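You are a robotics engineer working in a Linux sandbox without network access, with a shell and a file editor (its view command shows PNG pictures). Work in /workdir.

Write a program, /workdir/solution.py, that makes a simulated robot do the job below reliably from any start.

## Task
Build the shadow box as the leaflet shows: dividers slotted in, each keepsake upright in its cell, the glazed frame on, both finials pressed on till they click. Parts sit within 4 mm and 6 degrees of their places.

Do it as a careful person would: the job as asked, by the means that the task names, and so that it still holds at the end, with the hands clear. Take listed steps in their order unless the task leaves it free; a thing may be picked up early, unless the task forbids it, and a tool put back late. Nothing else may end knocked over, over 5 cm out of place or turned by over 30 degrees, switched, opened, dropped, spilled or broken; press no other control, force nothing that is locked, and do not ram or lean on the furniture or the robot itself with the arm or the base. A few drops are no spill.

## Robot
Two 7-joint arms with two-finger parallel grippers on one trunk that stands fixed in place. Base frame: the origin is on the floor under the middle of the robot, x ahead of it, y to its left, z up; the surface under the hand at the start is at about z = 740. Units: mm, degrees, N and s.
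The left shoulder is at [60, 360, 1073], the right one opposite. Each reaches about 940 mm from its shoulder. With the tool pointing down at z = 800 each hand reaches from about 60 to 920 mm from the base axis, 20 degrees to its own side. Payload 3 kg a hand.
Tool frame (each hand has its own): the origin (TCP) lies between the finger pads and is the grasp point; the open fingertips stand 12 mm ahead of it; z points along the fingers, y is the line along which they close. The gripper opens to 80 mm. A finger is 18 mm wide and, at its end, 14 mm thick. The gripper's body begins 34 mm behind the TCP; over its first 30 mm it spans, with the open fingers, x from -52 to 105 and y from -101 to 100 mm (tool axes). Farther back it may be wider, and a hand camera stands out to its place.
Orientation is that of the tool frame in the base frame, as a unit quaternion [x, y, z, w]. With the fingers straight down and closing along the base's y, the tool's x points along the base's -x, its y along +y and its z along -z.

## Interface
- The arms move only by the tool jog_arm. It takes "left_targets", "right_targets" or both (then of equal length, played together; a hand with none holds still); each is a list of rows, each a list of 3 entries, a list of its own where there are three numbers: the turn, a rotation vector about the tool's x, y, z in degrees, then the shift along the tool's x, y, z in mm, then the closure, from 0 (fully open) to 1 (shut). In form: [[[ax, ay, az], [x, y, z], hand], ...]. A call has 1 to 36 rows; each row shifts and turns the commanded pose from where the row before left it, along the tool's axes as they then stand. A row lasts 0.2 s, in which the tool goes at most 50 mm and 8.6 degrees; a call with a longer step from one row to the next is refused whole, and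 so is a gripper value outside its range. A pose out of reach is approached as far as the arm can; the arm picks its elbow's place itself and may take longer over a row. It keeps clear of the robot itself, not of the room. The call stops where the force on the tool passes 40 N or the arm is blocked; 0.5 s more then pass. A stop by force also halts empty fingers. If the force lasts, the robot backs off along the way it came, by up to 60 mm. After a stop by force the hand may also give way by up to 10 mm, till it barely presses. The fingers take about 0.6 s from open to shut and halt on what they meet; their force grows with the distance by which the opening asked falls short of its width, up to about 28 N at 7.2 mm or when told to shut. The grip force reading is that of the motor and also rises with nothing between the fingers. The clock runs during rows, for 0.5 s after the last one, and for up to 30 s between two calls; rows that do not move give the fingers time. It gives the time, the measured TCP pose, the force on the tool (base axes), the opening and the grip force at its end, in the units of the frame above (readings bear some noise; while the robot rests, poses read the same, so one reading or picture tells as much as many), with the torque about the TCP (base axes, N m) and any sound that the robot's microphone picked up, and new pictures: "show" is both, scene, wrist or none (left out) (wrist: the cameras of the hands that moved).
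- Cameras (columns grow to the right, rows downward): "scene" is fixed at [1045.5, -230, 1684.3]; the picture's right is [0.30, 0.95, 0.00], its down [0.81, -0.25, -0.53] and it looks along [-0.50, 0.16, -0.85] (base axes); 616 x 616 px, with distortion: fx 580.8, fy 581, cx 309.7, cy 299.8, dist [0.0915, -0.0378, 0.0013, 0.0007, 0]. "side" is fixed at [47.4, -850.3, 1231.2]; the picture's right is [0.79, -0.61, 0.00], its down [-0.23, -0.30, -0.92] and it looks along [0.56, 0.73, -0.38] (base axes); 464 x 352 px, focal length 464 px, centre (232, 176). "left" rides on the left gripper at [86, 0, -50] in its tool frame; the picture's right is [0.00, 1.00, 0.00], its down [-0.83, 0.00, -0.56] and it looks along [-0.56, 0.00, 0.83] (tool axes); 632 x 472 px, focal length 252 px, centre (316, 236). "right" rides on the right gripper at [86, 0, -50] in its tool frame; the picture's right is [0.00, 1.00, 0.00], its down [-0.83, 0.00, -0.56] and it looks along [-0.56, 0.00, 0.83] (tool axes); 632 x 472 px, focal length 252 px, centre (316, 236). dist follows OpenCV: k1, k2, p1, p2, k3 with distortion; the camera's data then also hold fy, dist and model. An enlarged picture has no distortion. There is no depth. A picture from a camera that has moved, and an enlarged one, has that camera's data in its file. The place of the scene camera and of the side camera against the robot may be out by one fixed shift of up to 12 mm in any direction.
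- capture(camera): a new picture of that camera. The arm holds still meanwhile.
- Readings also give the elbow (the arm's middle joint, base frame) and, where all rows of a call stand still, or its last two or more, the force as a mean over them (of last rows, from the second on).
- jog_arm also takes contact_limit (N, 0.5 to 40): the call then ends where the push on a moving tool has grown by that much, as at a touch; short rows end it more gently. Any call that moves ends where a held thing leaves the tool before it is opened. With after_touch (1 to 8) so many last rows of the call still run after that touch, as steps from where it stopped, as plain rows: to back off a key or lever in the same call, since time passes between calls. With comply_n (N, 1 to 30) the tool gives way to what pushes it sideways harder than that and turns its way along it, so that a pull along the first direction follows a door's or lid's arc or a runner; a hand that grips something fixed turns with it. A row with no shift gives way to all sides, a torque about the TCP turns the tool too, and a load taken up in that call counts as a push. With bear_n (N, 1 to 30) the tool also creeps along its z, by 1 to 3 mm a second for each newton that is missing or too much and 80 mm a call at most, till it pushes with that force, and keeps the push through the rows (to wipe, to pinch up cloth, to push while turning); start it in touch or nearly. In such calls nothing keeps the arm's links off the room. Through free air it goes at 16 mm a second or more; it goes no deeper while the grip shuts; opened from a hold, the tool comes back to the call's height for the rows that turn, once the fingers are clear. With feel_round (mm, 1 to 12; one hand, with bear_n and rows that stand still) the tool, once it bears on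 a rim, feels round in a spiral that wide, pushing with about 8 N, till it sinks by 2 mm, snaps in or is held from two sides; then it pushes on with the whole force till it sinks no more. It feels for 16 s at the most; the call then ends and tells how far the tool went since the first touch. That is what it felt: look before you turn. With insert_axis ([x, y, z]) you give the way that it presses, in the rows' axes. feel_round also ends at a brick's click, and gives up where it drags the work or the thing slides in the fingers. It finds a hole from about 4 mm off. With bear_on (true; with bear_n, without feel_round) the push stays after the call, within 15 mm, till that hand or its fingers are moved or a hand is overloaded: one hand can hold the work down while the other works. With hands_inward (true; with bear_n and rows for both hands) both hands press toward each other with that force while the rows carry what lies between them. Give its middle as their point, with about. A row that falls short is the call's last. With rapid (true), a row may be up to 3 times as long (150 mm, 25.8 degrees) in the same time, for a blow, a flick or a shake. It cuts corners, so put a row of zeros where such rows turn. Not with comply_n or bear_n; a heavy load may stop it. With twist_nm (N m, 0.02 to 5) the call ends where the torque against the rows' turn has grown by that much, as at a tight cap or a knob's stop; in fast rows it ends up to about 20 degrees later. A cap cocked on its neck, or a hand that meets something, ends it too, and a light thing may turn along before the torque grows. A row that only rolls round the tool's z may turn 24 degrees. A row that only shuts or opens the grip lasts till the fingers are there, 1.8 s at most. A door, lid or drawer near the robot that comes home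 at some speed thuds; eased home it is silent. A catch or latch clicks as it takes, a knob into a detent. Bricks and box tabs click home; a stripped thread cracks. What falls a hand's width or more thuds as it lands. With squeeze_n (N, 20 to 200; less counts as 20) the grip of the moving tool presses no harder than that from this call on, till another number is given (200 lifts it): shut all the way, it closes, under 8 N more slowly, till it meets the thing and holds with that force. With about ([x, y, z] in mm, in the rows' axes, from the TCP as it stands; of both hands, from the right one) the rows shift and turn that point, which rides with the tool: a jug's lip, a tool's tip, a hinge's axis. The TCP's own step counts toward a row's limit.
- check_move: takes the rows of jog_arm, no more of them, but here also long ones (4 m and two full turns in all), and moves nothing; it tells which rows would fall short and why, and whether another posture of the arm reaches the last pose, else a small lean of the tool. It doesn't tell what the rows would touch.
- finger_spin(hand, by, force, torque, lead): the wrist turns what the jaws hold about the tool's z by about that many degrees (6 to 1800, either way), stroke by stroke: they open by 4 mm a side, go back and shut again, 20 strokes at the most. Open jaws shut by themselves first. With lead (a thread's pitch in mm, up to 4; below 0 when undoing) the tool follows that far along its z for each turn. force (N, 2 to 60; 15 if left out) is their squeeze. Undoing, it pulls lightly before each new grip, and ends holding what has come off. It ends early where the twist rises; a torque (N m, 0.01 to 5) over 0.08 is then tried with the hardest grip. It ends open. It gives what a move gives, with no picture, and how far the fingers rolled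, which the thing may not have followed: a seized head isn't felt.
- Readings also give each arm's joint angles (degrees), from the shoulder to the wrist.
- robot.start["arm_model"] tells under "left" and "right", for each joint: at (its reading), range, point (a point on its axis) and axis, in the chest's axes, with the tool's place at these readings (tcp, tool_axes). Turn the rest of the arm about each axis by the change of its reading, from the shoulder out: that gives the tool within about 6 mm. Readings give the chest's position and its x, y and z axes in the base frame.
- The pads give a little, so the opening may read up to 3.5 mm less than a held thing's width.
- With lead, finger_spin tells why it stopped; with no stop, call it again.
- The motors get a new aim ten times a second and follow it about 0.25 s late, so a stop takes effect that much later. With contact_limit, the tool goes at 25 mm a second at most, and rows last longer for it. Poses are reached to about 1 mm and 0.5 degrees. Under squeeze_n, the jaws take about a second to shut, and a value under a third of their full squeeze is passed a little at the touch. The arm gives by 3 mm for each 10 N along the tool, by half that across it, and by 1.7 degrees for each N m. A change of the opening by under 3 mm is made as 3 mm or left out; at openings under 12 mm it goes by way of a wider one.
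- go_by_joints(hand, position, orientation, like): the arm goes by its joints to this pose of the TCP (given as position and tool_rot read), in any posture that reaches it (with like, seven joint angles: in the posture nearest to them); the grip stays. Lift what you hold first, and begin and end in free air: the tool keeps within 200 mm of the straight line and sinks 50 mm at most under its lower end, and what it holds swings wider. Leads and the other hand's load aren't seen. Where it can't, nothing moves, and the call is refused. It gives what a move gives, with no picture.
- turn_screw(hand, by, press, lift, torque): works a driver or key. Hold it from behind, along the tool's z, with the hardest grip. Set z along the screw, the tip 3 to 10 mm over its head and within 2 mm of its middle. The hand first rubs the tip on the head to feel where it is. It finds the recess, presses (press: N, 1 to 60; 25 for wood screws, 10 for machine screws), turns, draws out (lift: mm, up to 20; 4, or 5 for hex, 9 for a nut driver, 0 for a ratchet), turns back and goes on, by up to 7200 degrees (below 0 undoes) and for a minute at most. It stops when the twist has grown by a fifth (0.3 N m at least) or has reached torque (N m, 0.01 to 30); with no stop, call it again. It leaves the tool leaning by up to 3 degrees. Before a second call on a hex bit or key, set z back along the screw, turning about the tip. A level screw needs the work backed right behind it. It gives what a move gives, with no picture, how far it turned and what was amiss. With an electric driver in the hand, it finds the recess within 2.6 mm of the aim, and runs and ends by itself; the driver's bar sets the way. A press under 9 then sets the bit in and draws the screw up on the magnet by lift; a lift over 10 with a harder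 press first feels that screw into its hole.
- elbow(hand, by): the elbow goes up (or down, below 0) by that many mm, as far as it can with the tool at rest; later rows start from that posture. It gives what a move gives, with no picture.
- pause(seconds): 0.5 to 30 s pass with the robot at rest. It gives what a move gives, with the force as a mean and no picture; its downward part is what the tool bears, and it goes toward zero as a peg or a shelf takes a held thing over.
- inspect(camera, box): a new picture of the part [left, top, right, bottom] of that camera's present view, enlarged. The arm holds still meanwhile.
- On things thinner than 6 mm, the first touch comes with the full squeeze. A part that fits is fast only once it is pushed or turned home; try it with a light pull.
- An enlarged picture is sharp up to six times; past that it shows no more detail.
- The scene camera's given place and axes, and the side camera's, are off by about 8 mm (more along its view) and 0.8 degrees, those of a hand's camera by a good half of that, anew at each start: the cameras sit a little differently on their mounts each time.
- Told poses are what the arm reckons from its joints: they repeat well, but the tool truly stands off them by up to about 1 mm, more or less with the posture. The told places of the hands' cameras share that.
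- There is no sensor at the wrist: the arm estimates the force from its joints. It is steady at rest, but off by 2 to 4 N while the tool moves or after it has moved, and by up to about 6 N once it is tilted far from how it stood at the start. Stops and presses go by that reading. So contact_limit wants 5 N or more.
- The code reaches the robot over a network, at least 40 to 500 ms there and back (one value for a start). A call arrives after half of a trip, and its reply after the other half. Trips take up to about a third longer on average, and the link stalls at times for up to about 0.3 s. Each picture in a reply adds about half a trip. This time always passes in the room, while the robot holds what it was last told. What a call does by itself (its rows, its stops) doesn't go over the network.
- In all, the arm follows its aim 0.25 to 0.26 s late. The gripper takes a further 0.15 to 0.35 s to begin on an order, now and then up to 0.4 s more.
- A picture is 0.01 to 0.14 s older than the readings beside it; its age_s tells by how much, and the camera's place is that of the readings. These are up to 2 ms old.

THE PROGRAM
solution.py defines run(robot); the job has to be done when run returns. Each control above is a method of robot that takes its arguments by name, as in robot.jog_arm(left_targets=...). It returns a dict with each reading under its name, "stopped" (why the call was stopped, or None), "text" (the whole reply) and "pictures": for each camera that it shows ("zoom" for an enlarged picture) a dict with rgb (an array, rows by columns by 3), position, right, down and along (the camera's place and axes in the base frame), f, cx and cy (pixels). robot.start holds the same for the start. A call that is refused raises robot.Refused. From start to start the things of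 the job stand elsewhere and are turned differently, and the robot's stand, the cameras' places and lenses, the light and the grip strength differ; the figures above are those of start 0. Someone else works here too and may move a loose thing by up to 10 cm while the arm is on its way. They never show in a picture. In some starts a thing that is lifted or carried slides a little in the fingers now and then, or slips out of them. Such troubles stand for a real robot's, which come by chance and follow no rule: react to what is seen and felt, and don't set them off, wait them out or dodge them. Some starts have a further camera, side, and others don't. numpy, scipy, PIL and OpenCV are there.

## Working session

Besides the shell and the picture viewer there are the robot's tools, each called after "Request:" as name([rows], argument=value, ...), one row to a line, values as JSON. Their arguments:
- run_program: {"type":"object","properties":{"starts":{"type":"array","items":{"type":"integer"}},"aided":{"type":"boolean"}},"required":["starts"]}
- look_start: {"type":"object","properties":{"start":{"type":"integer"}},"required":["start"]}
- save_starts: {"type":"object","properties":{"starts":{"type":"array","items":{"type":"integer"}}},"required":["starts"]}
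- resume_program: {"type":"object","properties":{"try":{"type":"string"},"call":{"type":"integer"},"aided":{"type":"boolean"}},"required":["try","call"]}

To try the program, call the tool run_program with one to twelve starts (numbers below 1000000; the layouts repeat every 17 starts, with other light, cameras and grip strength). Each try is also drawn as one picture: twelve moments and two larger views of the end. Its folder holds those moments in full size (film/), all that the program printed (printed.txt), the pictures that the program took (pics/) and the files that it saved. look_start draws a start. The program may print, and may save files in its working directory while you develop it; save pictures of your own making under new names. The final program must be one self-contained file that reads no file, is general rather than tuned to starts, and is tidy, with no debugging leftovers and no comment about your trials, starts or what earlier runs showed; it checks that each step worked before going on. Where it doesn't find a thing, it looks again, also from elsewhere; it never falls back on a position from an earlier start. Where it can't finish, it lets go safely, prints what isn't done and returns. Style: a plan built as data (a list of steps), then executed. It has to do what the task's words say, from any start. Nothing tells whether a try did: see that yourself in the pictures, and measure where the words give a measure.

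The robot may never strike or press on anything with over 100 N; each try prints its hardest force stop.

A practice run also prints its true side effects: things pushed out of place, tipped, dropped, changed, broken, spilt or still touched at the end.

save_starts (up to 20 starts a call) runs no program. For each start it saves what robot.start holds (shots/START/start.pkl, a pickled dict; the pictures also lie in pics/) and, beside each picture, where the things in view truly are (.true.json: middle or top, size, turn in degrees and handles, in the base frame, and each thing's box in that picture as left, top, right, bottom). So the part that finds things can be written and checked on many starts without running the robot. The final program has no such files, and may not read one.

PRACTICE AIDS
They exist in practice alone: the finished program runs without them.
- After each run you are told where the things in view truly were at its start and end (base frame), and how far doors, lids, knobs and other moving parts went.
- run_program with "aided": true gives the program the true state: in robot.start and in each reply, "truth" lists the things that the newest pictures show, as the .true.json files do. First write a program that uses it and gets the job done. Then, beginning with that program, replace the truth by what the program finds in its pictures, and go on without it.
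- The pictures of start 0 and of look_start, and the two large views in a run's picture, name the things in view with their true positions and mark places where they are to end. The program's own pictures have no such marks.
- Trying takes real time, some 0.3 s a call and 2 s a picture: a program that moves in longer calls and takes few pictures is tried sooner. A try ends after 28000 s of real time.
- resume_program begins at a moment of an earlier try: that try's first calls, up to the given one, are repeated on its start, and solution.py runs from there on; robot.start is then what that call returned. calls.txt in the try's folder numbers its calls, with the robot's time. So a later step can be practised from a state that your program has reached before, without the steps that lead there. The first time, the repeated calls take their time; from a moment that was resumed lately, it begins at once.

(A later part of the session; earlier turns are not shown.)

Request:
resume_program(try="043_start183", call=730)

```text
start 183: the program ran to its end; ended at 1412 s after 4 calls; force stops 0; side effects: none; picture: runs/046_start183/film.png
truly, at the start (base frame, mm): shadow box case middle [699.0, 0.0, 774.0], turned -90.0 degrees; long teal divider middle [694.0, 270.0, 766.0], turned -90.0 degrees; short yellow divider middle [762.0, 270.0, 766.0], turned -90.0 degrees; long teal divider middle [728.0, 270.0, 766.0], turned -90.0 degrees; short yellow divider middle [796.0, 270.0, 766.0], turned -90.0 degrees; red cotton reel middle [476.0, -135.0, 758.0], turned 108.0 degrees; white watch face middle [616.0, 162.0, 753.0], turned 162.0 degrees; tiny green ink bottle middle [577.0, 325.0, 760.0], turned -152.0 degrees; orange toadstool middle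 [638.0, 351.0, 761.0], turned 25.0 degrees; pink cast rose middle [476.0, -227.0, 753.0], turned 171.0 degrees; blue thimble middle [731.0, 412.0, 759.0], turned -4.0 degrees; gold cog middle [630.0, 244.0, 754.0], turned -176.0 degrees; purple china knob middle [640.0, -215.0, 759.0], turned -176.0 degrees; small brown nest middle [473.0, 111.0, 756.0], turned -85.0 degrees; glazed gold frame middle [717.0, -370.0, 754.0], turned 14.0 degrees; black finial middle [471.0, -46.0, 748.0], turned -2.0 degrees
truly, at the end (base frame, mm): shadow box case middle [697.0, -2.0, 774.0], turned -91.0 degrees; long teal divider middle [659.0, -2.0, 767.0], turned -91.0 degrees; short yellow divider middle [687.0, -36.0, 767.0], turned -1.0 degrees; long teal divider middle [717.0, -3.0, 767.0], turned -91.0 degrees; short yellow divider middle [688.0, 30.0, 767.0], turned -1.0 degrees; red cotton reel middle [748.0, 63.0, 766.0], turned 106.0 degrees; white watch face middle [745.0, -4.0, 759.0], turned 161.0 degrees; tiny green ink bottle middle [743.0, -70.0, 766.0], turned -154.0 degrees; orange toadstool middle [688.0, 64.0, 767.0], turned 59.0 degrees; pink cast rose middle [688.0, -3.0, 763.0], turned 172.0 degrees; blue thimble middle [686.0, -68.0, 765.0], turned 30.0 degrees; gold cog middle [630.0, 64.0, 760.0], turned -177.0 degrees; purple china knob middle [628.0, -2.0, 765.0], turned -140.0 degrees; small brown nest middle [628.0, -68.0, 766.0], turned -86.0 degrees; glazed gold frame middle [686.0, -2.0, 788.0], turned 89.0 degrees; black finial middle [471.0, -46.0, 748.0], turned -2.0 degrees
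[605.3, -377.8, 921.5] [-25.3, 25.2, 31.6, 109.3, 150.7, -28.2, -154.9] ["right joints allow a turn about the tool's z of: [280.0, -70.0]"] ["right joints allow a turn about the tool's z of"]
[605.3, -377.8, 921.5] [-25.3, 25.2, 31.6, 109.3, 150.7, -28.2, -154.9] ["right joints allow a turn about the tool's z of: [280.0, -70.0]"] ['left_mean force', 'right_mean force', "right joints allow a turn about the tool's z of"]
[581.4, -377.4, 975.9] [-34.0, 17.9, 39.3, 111.8, 157.3, -32.5, -160.9] ["right joints allow a turn about the tool's z of: [280.0, -50.0]"] ["right joints allow a turn about the tool's z of"]
[600.5, -299.5, 1000.4] [-1.7, 4.0, 8.2, 124.6, -0.9, 51.4, 6.8] [] []
```

```bash
cd /workdir && ls src dev && wc -l src/* && cat src/p0* src/p1* src/p2*
```

```text
dev:
base.py
cal.pkl
data.py
e1.py
e10.py
e11.py
e2.py
e3.py
e4.py
e5.py
e6.py
e7.py
e8.py
e9.py
elb.py
fitcase.py
h.py
hook_astray.py
hook_slide.py
hook_slip.py
lg.sh
log.py
m_left.npy
m_right.npy
meas.py
mk.py
mont.py
ov.py
pv.py
r.py
slips.py
spy.py
sub.py
t1.py
t2.py
t3.py
t_audit.py
t_case.py
t_col.py
t_drop.py
t_f.py
t_fin.py
t_g.py
t_geo.py
t_leaf.py
t_r.py
t_ref.py
t_s.py
t_shape.py
t_unwind.py
t_v.py
td.py
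td2.py
tl.py
trial.py
wb.pkl
x1.py
x2.py
x3.py

src:
p0_head.py
p1_geometry.py
p2_things.py
p3_vision.py
p4_round.py
p5_search.py
p6_arm.py
p7_scene.py
p8_looking.py
p9_build.py
   16 src/p0_head.py
   83 src/p1_geometry.py
  253 src/p2_things.py
  180 src/p3_vision.py
  124 src/p4_round.py
   87 src/p5_search.py
  128 src/p6_arm.py
  300 src/p7_scene.py
  343 src/p8_looking.py
  386 src/p9_build.py
 1900 total
"""Build the shadow box: dividers, keepsakes, glazed frame, finials.

The hand cameras are calibrated on the empty case, every part is found by laying a model of
its shape and colour on the pictures, and each step of PLAN is checked before the next begins.
Units: mm, degrees, N.
"""
import contextlib
import itertools
import math
from dataclasses import dataclass

import cv2
import numpy as np
from scipy.ndimage import gaussian_filter, uniform_filter1d
from scipy.optimize import minimize

# ---------------------------------------------------------------- geometry

X, Y, Z = np.eye(3)
SIDES = np.array([-1, 1])
CIRCLE = np.array([(math.cos(a), math.sin(a), 0) for a in np.radians(np.arange(0, 360, 15))])
SPHERE = np.vstack([np.roll(CIRCLE, k, axis=1) for k in range(3)])


def unit(vector):
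    return np.asarray(vector, float) / max(np.linalg.norm(vector), 1e-9)


def turn(vector):
    """The rotation matrix of a rotation vector in degrees."""
    return cv2.Rodrigues(np.radians(np.asarray(vector, float)))[0]


def angle_between(a, b):
    return math.degrees(math.acos(np.clip(unit(a) @ unit(b), -1, 1)))


def heading(vector):
    return math.degrees(math.atan2(vector[1], vector[0]))


def swing(a, b):
    """The rotation vector that takes direction a to direction b by the shortest way."""
    axis = np.cross(a, b)
    return (unit(axis) if np.linalg.norm(axis) > 1e-9 else X) * angle_between(a, b)


def wrapped(angle, middle=0.0, period=360.0):
    return (angle - middle + period / 2) % period - period / 2 + middle


def corners(xs, ys, zs):
    return np.array(list(itertools.product(xs, ys, zs)), float)


class Pose:
    """A rigid placement. Calling it maps points, `@` chains two of them."""

    def __init__(self, p=(0, 0, 0), R=np.eye(3)):
        self.p, self.R = np.array(p, float), R

    @classmethod
    def level(cls, x, y, z, yaw):
        return cls((x, y, z), turn(Z * yaw))

    def __call__(self, points):
        return np.asarray(points, float) @ self.R.T + self.p

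    def __matmul__(self, other):
        return Pose(self(other.p), self.R @ other.R)

    @property
    def inverse(self):
        return Pose(-self.p @ self.R, self.R.T)

    @property
    def yaw(self):
        return heading(self.R[:, 0])

    @property
    def tilt(self):
        return angle_between(self.R[:, 2], Z)

    def shifted(self, shift):
        return Pose(self.p + shift, self.R)

    def at_height(self, z):
        return Pose((*self.p[:2], z), self.R)

    def nudged(self, change):
        """Shifted (first three numbers) and turned (last three) in its own axes."""
        return self @ Pose(change[:3], turn(change[3:]))


def pointing_down(yaw=0.0, lean=0.0):
    """Tool axes with the fingers down; with lean they point ahead, away from the camera's side."""
    return turn(Z * yaw) @ turn(Y * -lean) @ np.diag([-1.0, 1.0, -1.0])


# ---------------------------------------------------------------- the things

TABLE_Z, MAT_Z, RACK_Z = 740.0, 748.0, 753.0
FLOOR, GLASS = 6.0, 2.6     # over the undersides of the case and of the frame
FINGERTIP = 12.0    # ahead of the TCP


@dataclass(frozen=True)
class Paint:
    """A colour: hue, chroma and log2 brightness against the surroundings, each with its spread."""

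    hue: tuple
    chroma: tuple
    light: tuple

    def misfit(self, colours):
        along, across, light = np.moveaxis(colours @ turn(Z * self.hue[0]), -1, 0)
        return (((along - self.chroma[0]) / self.chroma[1]) ** 2 + (across / self.width) ** 2
                + ((light - self.light[0]) / self.light[1]) ** 2)

    @property
    def width(self):
        return 0.02 + max(self.chroma) * math.radians(self.hue[1])

    def match(self, colours):
        return ramp(self.misfit(colours), 12, 4)

    def density(self, colours):
        return (1 + self.misfit(colours) / 10) ** -6.5 / (15 * self.width * self.chroma[1] * self.light[1])


GREEN = Paint((134, 6), (0.43, 0.11), (-0.4, 0.5))
LEAF = Paint((86, 5), (0.37, 0.07), (0.0, 0.5))
BLUE = Paint((223, 5), (0.52, 0.12), (0.1, 0.5))
PURPLE = Paint((272, 4), (0.46, 0.1), (0.15, 0.45))
PINK = Paint((347, 7), (0.44, 0.11), (0.4, 0.5))
ORANGE = Paint((22, 2), (0.72, 0.07), (0.6, 0.45))
RED = Paint((2, 3), (0.63, 0.07), (-0.2, 0.6))
TAN = Paint((28, 2), (0.45, 0.07), (0.3, 0.5))
BROWN = Paint((25, 4), (0.35, 0.09), (-0.4, 0.4))
GOLD = Paint((38, 3), (0.70, 0.09), (0.0, 0.7))
EGG = Paint((198, 5), (0.21, 0.04), (0.7, 0.45))
WHITE = Paint((10, 25), (0.055, 0.05), (0.8, 0.25))
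CREAM = Paint((27, 8), (0.14, 0.04), (0.3, 0.45))
SILVER = Paint((25, 15), (0.05, 0.08), (-0.4, 0.4))
BLACK = Paint((10, 15), (0.05, 0.06), (-1.8, 0.45))
BLACKER_THAN_SHADE = Paint((10, 15), (0.06, 0.07), (-2.0, 0.3))
TEAL = Paint((181, 5), (0.44, 0.09), (-0.1, 0.6))
YELLOW = Paint((39, 2), (0.72, 0.06), (0.1, 0.6))
GILT = Paint((38, 2), (0.61, 0.06), (0.2, 0.6))
GREY = Paint((30, 45), (-0.04, 0.09), (0.0, 0.7))
DARK = Paint((0, 45), (0.04, 0.1), (-1.8, 0.45))


@dataclass(frozen=True)
class Grip:
    """A way to hold a thing: the tool's pose in the thing's axes, and the opening that it reads."""

    pose: Pose
    width: float
    cost: float = 0
    improvised: bool = False    # it suits the thing only as that lies now, and its width is a guess


def strung(corner_points):
    """Points close together along the lines from each of these to the next."""
    ends = np.array(corner_points, float)
    return np.vstack([ends[:1], *(np.linspace(a, b, math.ceil(np.linalg.norm(a - b) / 2) + 1)[1:]
                                  for a, b in zip(ends, ends[1:]))])


@dataclass(eq=False)
class Round:
    """A kind of thing turned about its upright axis; its origin is the middle of its foot."""

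    name: str
    hold: tuple         # height of the fingertips, and the opening there, when held from above
    waist: tuple        # height and opening at the part by which it is held when it lies
    marks: list         # (paint, radius, height) of discs that tell it from afar
    layers: list        # (paint, outline as (radius, height) pairs) of convex layers, lowest first
    catches = ()

    def __post_init__(self):
        self.paints, outlines = zip(*self.layers)
        self.pieces = [(number, self.rings(outline)) for number, outline in enumerate(outlines, 1)]
        self.points, self.solids = np.vstack([self.rings(strung(outline)) for outline in outlines]), []
        self.height, self.foot = self.points[:, 2].max(), outlines[0][0][0]
        self.middle = Z * self.height / 2
        self.radius = np.linalg.norm(self.points - self.middle, axis=1).max()
        self.turns = [Pose.level(0, 0, 0, yaw) for yaw in range(0, 360, 18)]
        self.grips = [self.grip(self.hold[0] + 3 + abs(lean) / 12, self.hold[1], lean, 3, abs(lean) / 3)
                      for lean in sorted(range(-40, 41, 8), key=abs)]
        self.turning_grips = [self.grip(*self.waist, side * lean, depth, 3 * (6 - depth))
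                              for depth in (6, 3) for lean in range(30, 180, 8) for side in SIDES]
        hull = cv2.convexHull(np.vstack([*outlines, [(0, 0), (0, self.height)]]).astype(np.float32))[:, 0]
        sides = [end - start for start, end in zip(hull, np.roll(hull, -1, 0)) if start[0] + end[0] > 0]
        self.rests = [abs(heading(side)) for side in sides if np.linalg.norm(side) > 3.9]   # tilts at which it can lie
        # Upside down, it goes from one hand to another that faces it and closes crosswise.
        crosswise = Grip(Pose.level(0, 0, 0, 90) @ self.grips[0].pose, self.hold[1])
        self.relays = [(self.grip(*self.waist, lean, 4), crosswise) for lean in (180, 162, -162)]
        self.offers = [turn(X * side * 90) @ turn(Z * yaw) for side in SIDES for yaw in (90, -90)]

    @staticmethod
    def rings(outline):
        return np.vstack([CIRCLE * radius + Z * height for radius, height in outline])

    @staticmethod
    def grip(height, width, lean, depth, cost=0):
        R = pointing_down(0, lean)
        return Grip(Pose(Z * height - R[:, 2] * (FINGERTIP - depth), R), width, cost)

    def lying(self, middle, axis):
        """The pose that puts its middle there and its upright axis along `axis`."""
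        R = turn(Z * heading(axis)) @ turn(Y * angle_between(axis, Z))
        return Pose(middle - R @ self.middle, R)


@dataclass(eq=False)
class Box:
    """A kind of rectangular thing; its origin is the middle of its underside, x its long way."""

    name: str
    paint: Paint
    tint: tuple             # weights of red, green and blue by which it stands out
    outside: tuple          # half length, half width and the two heights of the edges that show
    inside: tuple = None    # the same for its hollow
    studs: tuple = ()       # tops of what sticks out of it
    grips: tuple = ()
    catches = relays = offers = ()

    def __post_init__(self):
        self.half, self.height = np.array(self.outside[:2]), self.outside[3]
        self.middle = Z * self.height / 2
        self.turns = [Pose(), Pose.level(0, 0, 0, 180)]
        (x, y), heights = self.half, (0, self.height)
        self.hull = corners(x * SIDES, y * SIDES, heights)
        self.solids, self.paints, self.radius = [self.hull], [self.paint], np.hypot(x, y) + 1
        if self.inside:
            self.solids = [corners(side * np.array(xs), side * np.array(ys), heights) for side in SIDES
                           for xs, ys in (((-x, x), (self.inside[1], y)), ((self.inside[0], x), (-y, y)))]
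        self.pieces = [(1, solid) for solid in self.solids]
        self.tumbles = [0 * Z, *(axis * side * 20 for axis in (X, Y) for side in SIDES)]
        rims = [strung(solid[[1, 3, 7, 5, 1]]) for solid in self.solids]
        self.points = np.vstack([*rims, *(CIRCLE * 3 + stud for stud in self.studs), self.hull])


class Divider(Box):
    """A strip on edge, with two notches that open to its top or its foot."""

    def __init__(self, name, paint, tint, half_length, notch, open_at, catches):
        super().__init__(name, paint, tint, (half_length, 2, 0, 27))
        self.catches = catches      # heights over its seat at which it enters slots
        self.flat = Box(name, paint, tint, (half_length, 13.5, 0, 4))
        self.tumbles = [X * roll for roll in range(0, 180, 36)]
        teeth = (notch + 2.5, half_length), (2.5 - notch, notch - 2.5), (-half_length, -notch - 2.5)
        self.pieces = [(1, corners(xs, (-2, 2), (13.5, open_at))) for xs in teeth]
        self.pieces.append((1, corners(half_length * SIDES, (-2, 2), (13.5, 27 - open_at))))
        self.grips = sorted((self.by_faces(x, yaw, lean) for x in (0, 16, -16, 56, -56) for yaw in (0, 180)
                             for lean in (0, 10, -10, 20, -20)), key=lambda grip: grip.cost)
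        # Lying flat, it is taken by its edges at one end, and the other hand takes the other end.
        self.relays = [(self.by_edges(x, side * (90 + askew), depth), self.by_faces(x - 130, 0, 0))
                       for x in (74, 60) for side in SIDES for askew in (0, 15, -15, 30, -30) for depth in (1, 3, 6)]
        self.offers = [turn(Z * yaw) @ turn(X * roll) for yaw in (90, -90) for roll in (45, -45)]

    @staticmethod
    def by_faces(x, yaw, lean):
        return Grip(Pose((x, 0, 25), pointing_down(yaw, lean)), 3.5, abs(x) / 6 + abs(lean) / 2)

    def by_edges(self, x, roll, depth):
        R = turn(X * roll) @ pointing_down(180)
        askew = math.radians(abs(abs(roll) - 90))
        beyond = depth + 13.5 * math.sin(askew)
        pose = Pose(self.middle + X * x + R[:, 2] * (beyond - FINGERTIP), R)
        return Grip(pose, 27 * math.cos(askew) + 4 * math.sin(askew) - 1, 30 * askew + 6 / depth + (74 - x) / 7)


FRAME_GRIPS = [Grip(Pose((x, y, 16.8), pointing_down(yaw + flip)), 15.6, cost)
               for x, y, yaw, cost in ((0, 91, 0, 0), (103, 0, 90, 12)) for flip in (0, 180)]
RING = np.array([0, 105.5, 4])

MAT = Box('mat', GREY, (-1, 0, 1), (420, 170, 8, 8))
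RACK = Box('rack', BROWN, (1, 0, -1), (65, 70, 0, 16))
CASE = Box('case', DARK, (-0.33, -0.33, -0.33), (108.6, 96.65, 0.5, 34), (96.7, 84.8, 6.7, 33.8),
           studs=((-103, 0, 53), (103, 0, 53), RING))
FRAME = Box('glazed frame', GILT, (0.5, 0.5, -1), (110.7, 98.7, 11.6, 11.6), (95, 83, 11.6, 11.6), grips=FRAME_GRIPS)
LONG_DIVIDER = Divider('long divider', TEAL, (-1, 0.5, 0.5), 100, 33, 27, catches=(28,))
SHORT_DIVIDER = Divider('short divider', YELLOW, (0.3, 0.7, -1), 88, 29, 0, catches=(28, 11.5))

BOTTLE = Round('ink bottle', (17.5, 13.5), (7, 26), [(GREEN, 12, 12)],
               [(GREEN, [(13.3, 0), (13.5, 13.5), (7, 17)]), (GREEN, [(7.3, 17), (7, 25)])])
WATCH = Round('watch face', (5, 34.8), (5, 34.8), [(WHITE, 16, 11)],
              [(SILVER, [(17.8, 0), (18, 9), (17, 11)]), (WHITE, [(16.3, 11)])])
REEL = Round('cotton reel', (18, 26.8), (12.5, 26.8), [(RED, 13, 4), (TAN, 13, 25)],
             [(TAN, [(14, 0), (14, 3)]), (RED, [(12.7, 3), (12.7, 22)]), (TAN, [(14, 22), (14, 25)])])
THIMBLE = Round('thimble', (10, 17.8), (9, 19), [(BLUE, 10, 10)], [(BLUE, [(10.5, 0), (9, 16), (5, 22)])])
ROSE = Round('rose', (9, 32.2), (9, 32.2), [(PINK, 15, 12)],
             [(LEAF, [(13, 0), (13, 3)]), (PINK, [(8, 3), (17, 10), (16, 14), (10, 17.5)])])
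TOADSTOOL = Round('toadstool', (11, 31.2), (14, 31.2), [(ORANGE, 15, 17)],
                  [(CREAM, [(13, 0), (11.5, 3)]), (CREAM, [(7, 3), (7, 11)]),
                   (ORANGE, [(7, 11), (15.5, 12), (16.5, 16), (13, 22.5), (6, 26)])])
NEST = Round('nest', (15, 14.6), (8, 36.6), [(EGG, 7, 19), (BROWN, 18, 10)],
             [(BROWN, [(15, 0), (19, 5), (18.5, 12.5)]), (EGG, [(8, 14), (8, 20), (4, 24)])])
KNOB = Round('china knob', (11, 28.5), (13.5, 28.5), [(PURPLE, 14, 15)],
             [(GOLD, [(11, 0), (11, 2), (6, 3)]), (GOLD, [(6, 3), (6, 9)]),
              (PURPLE, [(6, 9), (15, 10), (15, 17.5), (8, 22), (4, 23)])])
COG = Round('cog', (6, 14.8), (2, 35.6), [(GOLD, 16, 5)],
            [(GOLD, [(17.5, 0), (17.5, 4)]), (GOLD, [(7.5, 4), (7.5, 12)]), (GOLD, [(4, 12)])])
FINIAL = Round('finial', (3.5, 14), (5, 14), [(BLACKER_THAN_SHADE, 7, 7), (BLACK, 7, 7)],
               [(BLACK, [(7.5, 0), (7.5, 8), (6, 13), (2, 17)])])


# ---------------------------------------------------------------- the plan


@dataclass(frozen=True)
class Step:
    """One step of the leaflet. The place is in the case's axes: x from peg to peg, y to the ring."""

    action: str
    kind: object
    x: float
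    y: float
    z: float
    yaw: float = 0

    @property
    def place(self):
        return Pose.level(self.x, self.y, self.z, self.yaw)

    def __str__(self):
        return f"{self.action.replace('_', ' ')} the {self.kind.name} at ({self.x}, {self.y})"


PLAN = [
    Step('slot_in', LONG_DIVIDER, 0, 29, 6),
    Step('slot_in', LONG_DIVIDER, 0, -29, 6),
    Step('slot_in', SHORT_DIVIDER, 33, 0, 6, 90),
    Step('slot_in', SHORT_DIVIDER, -33, 0, 6, 90),
    Step('stand_in', BOTTLE, 66, 58, 6),
    Step('stand_in', WATCH, 0, 58, 6),
    Step('stand_in', REEL, -66, 58, 6),
    Step('stand_in', THIMBLE, 66, 0, 6),
    Step('stand_in', ROSE, 0, 0, 6),
    Step('stand_in', TOADSTOOL, -66, 0, 6),
    Step('stand_in', NEST, 66, -58, 6),
    Step('stand_in', KNOB, 0, -58, 6),
    Step('stand_in', COG, -66, -58, 6),
    Step('lay_on', FRAME, 0, 0, 34),
    Step('press_on', FINIAL, 103, 0, 46.5),
    Step('press_on', FINIAL, -103, 0, 46.5),
]
```

```bash
cd /workdir && cat src/p6*
```

```text
# ---------------------------------------------------------------- the arms

SHOULDER = np.array([60.0, 360.0, 0.0])     # the left one, from the chest
PLAIN_POSTURE = [0, 5, 0, 120, 0, 55, 0]
OPEN = 80.0


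class Setback(Exception):
    """A step went wrong in a way that another attempt may mend."""


@dataclass
class Load:
    """What a hand holds: the thing, its pose in the tool's axes, and the tool and opening when taken."""

    thing: object
    pose: Pose
    origin: Pose
    opening: float


class Arm:
    """One arm: where it is aimed, what it reads, what it holds and how its camera sits."""

    def __init__(self, robot, name):
        self.robot, self.name = robot, name
        self.side = 1 if name == 'left' else -1
        self.shoulder = robot.start['chest position'] + SHOULDER * (1, self.side, 1)
        self.mount, self.white_balance = Pose(), np.ones(3, np.float32)
        self.load, self.clicks = None, 0
        self.read(robot.start)
        self.aim, self.width = self.measured, OPEN
        self.first_view = View(robot.start['pictures'][name], self)
        self.lens = self.measured.inverse @ self.first_view.told

    def read(self, reply):
        *axis, cosine = reply[f'{self.name}_tool_rot']
        angle = 2 * math.degrees(math.atan2(np.linalg.norm(axis), cosine))
        self.measured = Pose(reply[f'{self.name}_position'], turn(unit(axis) * angle))
        self.opening = reply[f'{self.name}_gripper_width']
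        self.elbow, self.joints = np.array(reply[f'{self.name}_elbow']), reply[f'{self.name}_joint angles']
        self.clicks += any(sound in str(reply.get('heard')) for sound in ('snap', 'click'))
        return reply

    def holds(self):
        return self.load is not None and self.opening > max(self.load.opening - 3, self.load.opening / 2)

    def load_hulls(self):
        """The convex parts of what it holds, in the base frame."""
        if not self.load:
            return []
        kind = self.load.thing.kind
        return [(self.measured @ self.load.pose)(part) for part in kind.solids or [kind.points]]

    def attitude(self, pose):
        """The swing of the fingers from straight down, and the hand's yaw within its wrist's range."""
        tip = swing(-Z, pose.R[:, 2])
        yaw = Pose(R=turn(-tip) @ pose.R @ pointing_down()).yaw
        return np.array([*tip, wrapped(yaw, -80 * self.side)])

    def reaches(self, pose):
        """Whether the pose lies well within the arm's reach."""
        fingers = pose.R[:, 2]
        flange = pose.p - 207 * fingers - self.shoulder
        wrist = flange - 88 * unit(flange - fingers * (flange @ fingers))
        return 228 < np.linalg.norm(wrist) < 708 and abs(self.attitude(pose)[3] + 80 * self.side) < 150

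    def raise_elbow(self):
        """An elbow that has swung sideways is brought back up before it winds up the shoulder or nears a wall."""
        if abs(self.joints[2]) > 35 or (self.elbow - self.shoulder)[1] * self.side > 45:
            self.read(self.robot.elbow(hand=self.name, by=250))

    @property
    def wound_up(self):
        """Whether the shoulder has turned half round, so that every move swings the elbow far out."""
        return abs(self.joints[2]) > 90

    def unwind(self):
        """Go by the joints from high over the table to a plain posture, if there is a way."""
        with contextlib.suppress(self.robot.Refused):
            self.read(self.robot.go_by_joints(hand=self.name, position=[600, 300 * self.side, 1000],
                                              orientation=[0, 1, 0, 0], like=PLAIN_POSTURE))
        self.aim = self.measured

    def rows(self, way, pace=45.0, spin=8.0):
        """Rows that lead from the present aim through these poses."""
        rows, last = [], self.aim
        for goal in way:
            start, first, change = last, self.attitude(last), self.attitude(goal) - self.attitude(last)
            count = math.ceil(max(np.linalg.norm(goal.p - start.p) / pace, np.linalg.norm(change) / spin, 0.01))
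            for share in np.arange(1, count + 1) / count:
                *tip, yaw = first + change * share
                pose = Pose(start.p + (goal.p - start.p) * share, turn(tip) @ pointing_down(yaw))
                step, last = last.inverse @ pose, pose
                rows.append([np.degrees(cv2.Rodrigues(step.R)[0].ravel()).tolist(), step.p.tolist(),
                             1 - float(self.width) / OPEN])
        return rows

    def can_follow(self, way):
        reply = self.robot.check_move(**{f'{self.name}_targets': self.rows(way, 400, 45)})
        return f'{self.name} hand would fall short' not in reply

    def move(self, *way, pace=45.0, spin=8.0, rest=0, **options):
        """Go through these poses and stay for `rest` rows; gives the reply. A stop ends the move."""
        rows = self.rows([*way, *way[-1:] * rest], pace, spin)
        for first in range(0, len(rows), 36):
            reply = self.read(self.robot.jog_arm(**{f'{self.name}_targets': rows[first:first + 36]}, **options))
            if reply['stopped']:
                break
        self.aim = self.measured if reply['stopped'] or options.keys() & {'bear_n', 'comply_n'} else way[-1]
        return reply

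    def grip(self, width):
        self.width = width
        self.move(self.aim, rest=2)

    def look(self, points=None):
        """A view from the hand's camera, enlarged to these points if any are given."""
        if points is None:
            return View(self.robot.capture(camera=self.name)['pictures'][self.name], self)
        whole = self.first_view.size
        pixels = np.clip(self.first_view.project(points, self.measured @ self.lens @ self.mount), 0, whole)
        size = whole * np.clip((np.ptp(pixels, axis=0) / whole).max(), 1 / 6, 1)
        low = np.clip((pixels.min(0) + pixels.max(0) - size) / 2, 0, whole - size)
        box = [int(edge) for edge in (*low, *(low + size))]
        return View(self.robot.inspect(camera=self.name, box=box)['pictures']['zoom'], self)
```

```bash
cd /workdir && cat src/p7*
```

```text
# ---------------------------------------------------------------- what stands where


@dataclass(eq=False)
class Thing:
    kind: object
    pose: Pose = None       # None while its whereabouts are unknown
    place: Pose = None      # in the case's axes, once it is built in
    home: Pose = None       # where it was first taken from
    views: tuple = ()       # in which it was last seen from close by
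    astray: bool = False    # it may have fallen or been knocked
    clicked: bool = False
    presses: int = 0

    @property
    def middle(self):
        return self.pose(self.kind.middle)


BODY = np.array([((-26, -101, -110), (26, 101, -36)), ((-52, -45, -110), (0, 45, -43)),
                 ((0, -45, -110), (98, 45, -50)), ((-55, -55, -260), (55, 55, -110))], float)


def hand_outline(opening):
    """The corners of the fingertips, palm, camera and wrist, in tool axes."""
    tips = corners(9 * SIDES, np.outer(SIDES, (opening / 2, opening / 2 + 13.6)).ravel(), (FINGERTIP,))
    return np.vstack([tips, *(corners(*box.T) for box in BODY)])


def hand_distance(opening, points):
    """The least distance of the hand from these points in tool axes; below zero if one lies in it."""
    x, y, z = np.abs(points[:, 0]), np.abs(points[:, 1]) - opening / 2, points[:, 2]
    thickness = 13.6 + 0.62 * np.clip(-3.5 - z, 0, 40)
    fingers = np.stack([x - 9, np.maximum(-y, y - thickness), z - FINGERTIP], 1)
    beyond = np.vstack([fingers[None], np.maximum(BODY[:, None, 0] - points, points - BODY[:, None, 1])])
    outside = np.sqrt((np.maximum(beyond, 0) ** 2).sum(2))
    return np.where(outside > 0, outside, beyond.max(2)).min(initial=50.0)


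class Scene:
    """The mat and the things on and round it, as far as they have been seen."""

    def __init__(self):
        self.mat = None
        self.case, self.rack = Thing(CASE), Thing(RACK)
        self.parts = [Thing(step.kind) for step in PLAN]
        self.frame = next(part for part in self.parts if part.kind is FRAME)

    @property
    def landmark(self):
        """What tells where the case is: the frame, once that is on."""
        return self.frame if self.frame.place else self.case

    def known(self, but=None):
        return [t for t in (self.case, self.rack, *self.parts) if t.pose is not None and t is not but]

    def obstacles(self, but=None):
        rim = self.mat(MAT.points) if self.mat else np.zeros((0, 3))
        return np.vstack([rim, *(thing.pose(thing.kind.points) for thing in self.known(but))])

    def hiding(self, thing, eye):
        """The walls and bars that stand between the eye and the thing, and a divider's twin."""
        hulls = []
        for other in self.known(thing):
            if other.kind is thing.kind and isinstance(other.kind, Divider):
                hulls.append(other.pose(other.kind.hull + np.sign(other.kind.hull - other.kind.middle)))
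            middle, seen_from = other.pose.inverse([thing.middle, eye])
            for solid in other.kind.solids:
                nearest = np.clip(middle, solid.min(0), solid.max(0))
                if (seen_from - nearest) @ (nearest - middle) > 0:
                    hulls.append(other.pose(solid))
        return hulls

    def update(self, thing, pose):
        """Note a thing's pose; the landmark takes the case and all that is built into it along."""
        thing.pose = pose
        if thing is self.landmark:
            self.case.pose = pose @ (thing.place or Pose()).inverse
            for part in self.parts:
                if part.place:
                    part.pose = self.case.pose @ part.place

    def masks(self, sought=None, look_inside=False):
        """Convex bodies round the known things, where a search need not look; the glass is a place to look."""
        bodies = []
        for thing in self.known(sought):
            kind = thing.kind
            parts = [kind.hull if kind.solids else kind.points]
            if kind in (CASE, FRAME):
                parts = kind.solids if look_inside or self.frame.place else parts
            elif look_inside if kind is RACK else self.under_glass(thing):
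                continue
            bodies += [thing.pose(part + 4 * np.sign(part - part.mean(0))) for part in parts]
        return bodies

    def under_glass(self, thing):
        return bool(self.frame.place and thing.place and thing.place.p[2] < CASE.height)

    def ground(self, points):
        """The height of the table, the mat, the case's floor or the frame's glass at these points."""
        heights = TABLE_Z
        for pose, half, top in ((self.mat, MAT.half + 1, MAT.height), (self.case.pose, CASE.inside[:2], FLOOR),
                                (self.frame.pose, FRAME.inside[:2], GLASS)):
            if pose:
                spots = pose.inverse(points * (1, 1, 0) + Z * pose.p[2]) * (1, 1, 0)
                heights = np.where((np.abs(spots[..., :2]) < half).all(-1), pose(spots + Z * top)[..., 2], heights)
        return heights

    def rest_height(self, kind, pose):
        """The height at which a box of this kind rests, if nothing is amiss, where this pose is."""
        if self.case.pose and (np.abs(self.case.pose.inverse(pose.p)[:2]) < CASE.half).all():
            return MAT_Z + next((step.z for step in PLAN if step.kind is kind), 0)
        return RACK_Z if isinstance(kind, Divider) else MAT_Z

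    def could_rest(self, thing, pose):
        """Whether a round thing can lie so: not within a wall or bar, and on the ground unless on a box."""
        if self.under_glass(thing):
            return True
        points, on_a_box = pose(thing.kind.points), False
        for other in self.known(thing):
            if isinstance(other.kind, Box):
                middle = other.pose.inverse(pose(thing.kind.middle))
                on_a_box |= (np.abs(middle[:2]) < other.kind.half + thing.kind.radius).all()
                if other.kind.inside and any((np.abs(middle - solid.mean(0)) < np.ptp(solid, axis=0) / 2 + 2).all()
                                             for solid in other.kind.solids):
                    return False
        ground = self.ground(points)
        return ground.min() - 5 < points[:, 2].min() < ground.max() + (60 if on_a_box else 5)

    def astride(self, kind, pose):
        """The pose of a round thing that stands here with its foot over the mat's edge; else None."""
        spot = self.mat.inverse(pose.p)
        beyond = np.abs(spot[:2]) - MAT.half
        if not 0.5 < beyond.max() < kind.foot - 1:
            return None
        outward = self.mat.R[:, beyond.argmax()] * np.sign(spot[beyond.argmax()])
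        sine = MAT.height / (1.08 * beyond.max() + kind.foot)
        axis = outward * sine + Z * math.sqrt(1 - sine ** 2)
        return kind.lying(pose.at_height(TABLE_Z + kind.foot * sine).p + axis * kind.height / 2, axis)

    def room(self, tool, opening, obstacles):
        """How far the hand stays from the obstacles, the table, the leaflet and the table's ends."""
        outline = tool(hand_outline(opening))
        left, near, up = self.mat.inverse(outline).T
        leaflet = np.where(np.abs(left) < 250, MAT.half[1] + 8 + 0.55 * up + near, np.inf)
        least = min((outline[:, 2] - self.ground(outline)).min(), leaflet.min(), 580 - np.abs(left).max())
        if least < 0:
            return least
        points = tool.inverse(obstacles)
        close = (np.abs(points) < (17, 70, 20)).all(1) | (points[:, 2] < -20)
        return min(least, hand_distance(opening, points[close]))

    def free_spots(self, thing, near):
        """A few roomy spots on the mat, the nearer to a point the better."""
        grid = corners(range(-340, 341, 20), range(-90, 131, 20), (MAT.height,))
        spots = self.mat(grid)
        gaps = np.array([np.linalg.norm(self.obstacles(thing)[:, :2] - spot[:2], axis=1).min() for spot in spots])
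        for other in self.known(thing):
            if other.kind.solids:
                gaps[(np.abs(other.pose.inverse(spots)[:, :2]) < other.kind.half).all(1)] = 0
        roomy = gaps > np.linalg.norm(thing.kind.points[:, :2], axis=1).max() + 16
        merit = np.where(roomy, np.minimum(gaps, 70) - 0.2 * np.linalg.norm(spots - near, axis=1), -np.inf)
        chosen = []
        while len(chosen) < 6 and np.isfinite(merit.max()):
            chosen.append(spots[merit.argmax()])
            merit[np.linalg.norm(spots - chosen[-1], axis=1) < 60] = -np.inf
        return chosen


# ---------------------------------------------------------------- choosing grips


@dataclass
class Transfer:
    """A way to take a thing and set it down elsewhere."""

    cost: float
    arm: Arm
    grip: Grip
    opening: float      # on the way to the thing
    approach: Pose      # of the tool, with the fingertips just clear of the thing
    pick: Pose          # of the tool
    put: Pose           # of the tool
    drop: float = 0     # how far the thing falls because the fingers can't follow it down
    handed: object = None   # the transfer by which the other hand brings it to the pick


class Planner:
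    """Weighs the grips of one thing against the arms' reach and the room for the hand."""

    RELEASE = 4.0   # by how much the fingers open to let go
    MEETING = np.array([520.0, -80.0, 960.0])     # where a thing goes from hand to hand

    def __init__(self, scene, thing):
        self.scene, self.thing, self.obstacles = scene, thing, scene.obstacles(thing)

    @staticmethod
    def strain(arm, tool):
        """The cost of an awkward pose; infinite if it is out of reach or deep in the other arm's half."""
        if tool.R[2, 2] > -0.5 or tool.p[1] * arm.side < -260 or not arm.reaches(tool):
            return np.inf
        *tip, yaw = arm.attitude(tool)
        wound_up = max(0, abs(yaw + 80 * arm.side) - 118)
        return np.linalg.norm(tip) / 12 + abs(yaw) / 50 + wound_up / 3 + max(0, -tool.p[1] * arm.side) / 50

    def meeting_strain(self, arm, tool):
        """The same where two hands meet: each stays on its own side, and neither points up."""
        if tool.R[2, 2] > 0.2 or (tool(-Z * 100) - self.MEETING)[1] * arm.side < 30 or not arm.reaches(tool):
            return np.inf
        return abs(arm.attitude(tool)[3] + 50 * arm.side) / 5

    def approach(self, pick):
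        back = -pick.R[:, 2]
        over = ((self.thing.pose(self.thing.kind.points) - pick.p) @ back).max() + FINGERTIP + 8
        return pick.shifted(back * over)

    def picks(self, arm, grip):
        kind = self.thing.kind
        if hand_distance(grip.width + 4, grip.pose.inverse(kind.points)) < 0:
            return
        for symmetry in [Pose()] if grip.improvised else kind.turns:
            tool = self.thing.pose @ symmetry @ grip.pose
            strain = self.strain(arm, tool)
            options = []
            for spare in (15, 10, 7, 5) if strain < np.inf else ():
                room = self.scene.room(tool, grip.width + spare, self.obstacles)
                if room > 0.5:
                    options.append((strain + 10 / min(room, 5) + 30 / spare - 4, grip.width + spare))
                if not -5 < room < 4:
                    break
            if options:
                cost, opening = min(options)
                yield cost, tool, opening

    def pinches(self):
        """Grips from above that close on the thing whichever way it lies."""
        pose, grips = self.thing.pose, []
        for yaw, lean, along, depth in itertools.product(range(0, 360, 15), (0, 20, -20), (0, 4, -4), (4, 0)):
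            R = pointing_down(yaw, lean)
            tool = Pose(self.thing.middle + R @ (along, 0, depth - FINGERTIP), R)
            x, y, z = tool.inverse(pose(self.thing.kind.points)).T
            between = y[(np.abs(x) < 9) & (z < FINGERTIP - 1)]
            if len(between):
                centred = pose.inverse @ tool @ Pose(Y * (between.min() + between.max()) / 2)
                grips.append(Grip(centred, np.ptp(between) - 1, np.ptp(between) + abs(along) - depth, True))
        return sorted(grips, key=lambda grip: grip.cost)

    def resting(self, near, tilts):
        """Goals, as (cost, pose), on free spots of the mat with one of these tilts."""
        kind, goals = self.thing.kind, []
        for rank, spot in enumerate(self.scene.free_spots(self.thing, near)):
            for tilt, symmetry in itertools.product(tilts, kind.turns[::2]):
                pose = symmetry @ Pose(R=turn(Y * tilt))
                shift = spot - Z * pose(kind.points)[:, 2].min() - pose(kind.middle) * (1, 1, 0)
                goals.append((2 * rank + abs(tilt), pose.shifted(shift)))
        return goals

    def puts(self, arm, grip, goals, drops):
        for cost, goal in goals:
            tool = goal @ grip.pose
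            strain = self.strain(arm, tool)
            for drop in drops if strain < np.inf else ():
                room = self.scene.room(tool.shifted(Z * (drop - 2)), grip.width + self.RELEASE, self.obstacles)
                if room > -0.3 and all(self.scene.room(tool.shifted(Z * (drop + up)), grip.width, self.obstacles) > 1
                                       for up in (0, 8, 16)):
                    yield cost + strain + 2 * drop + 2 * max(0, 2 - room), tool.shifted(Z * drop), drop
                    break

    def best(self, arms, grips, goals, drops=(0,)):
        """Transfers, cheapest first, to one of the goals, which are given as (cost, pose)."""
        found = []
        for grip, arm in itertools.product(grips, arms):
            if len(found) > 20 and grip.cost > min(transfer.cost for transfer in found):
                break
            picks = sorted(self.picks(arm, grip), key=lambda pick: pick[0])[:3]
            puts = sorted(self.puts(arm, grip, goals, drops), key=lambda put: put[0])[:3] if picks else []
            for (first, pick, opening), (second, put, drop) in itertools.product(picks, puts):
                roll = abs(arm.attitude(put)[3] - arm.attitude(pick)[3])
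                cost = grip.cost + first + second + roll / 100 + 2 * (arm is not self.thing.views[0].arm)
                found.append(Transfer(cost, arm, grip, opening, self.approach(pick), pick, put, drop))
        return sorted(found, key=lambda transfer: transfer.cost)

    def relays(self, arms, goals):
        """Transfers, cheapest first, in which the thing is turned over by going from hand to hand."""
        kind, found = self.thing.kind, []
        offers = [Pose(self.MEETING - R @ kind.middle, R) for R in kind.offers]
        for grips, (giver, taker), offer in itertools.product(kind.relays, (arms, arms[::-1]), offers):
            (giving, taking), (given, taken) = grips, (offer @ grip.pose for grip in grips)
            meeting = self.meeting_strain(giver, given) + self.meeting_strain(taker, taken)
            if meeting == np.inf:
                continue
            picks = sorted(self.picks(giver, giving), key=lambda pick: pick[0])[:2]
            puts = sorted(self.puts(taker, taking, goals, (0,)), key=lambda put: put[0])[:2] if picks else []
            for (first, pick, opening), (second, put, _) in itertools.product(picks, puts):
                handed = Transfer(0, giver, giving, opening, self.approach(pick), pick, given)
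                found.append(Transfer(giving.cost + first + meeting + second, taker, taking, taking.width + 26,
                                      taken @ Pose(-Z * 90), taken, put, handed=handed))
        return sorted(found, key=lambda transfer: transfer.cost)
```

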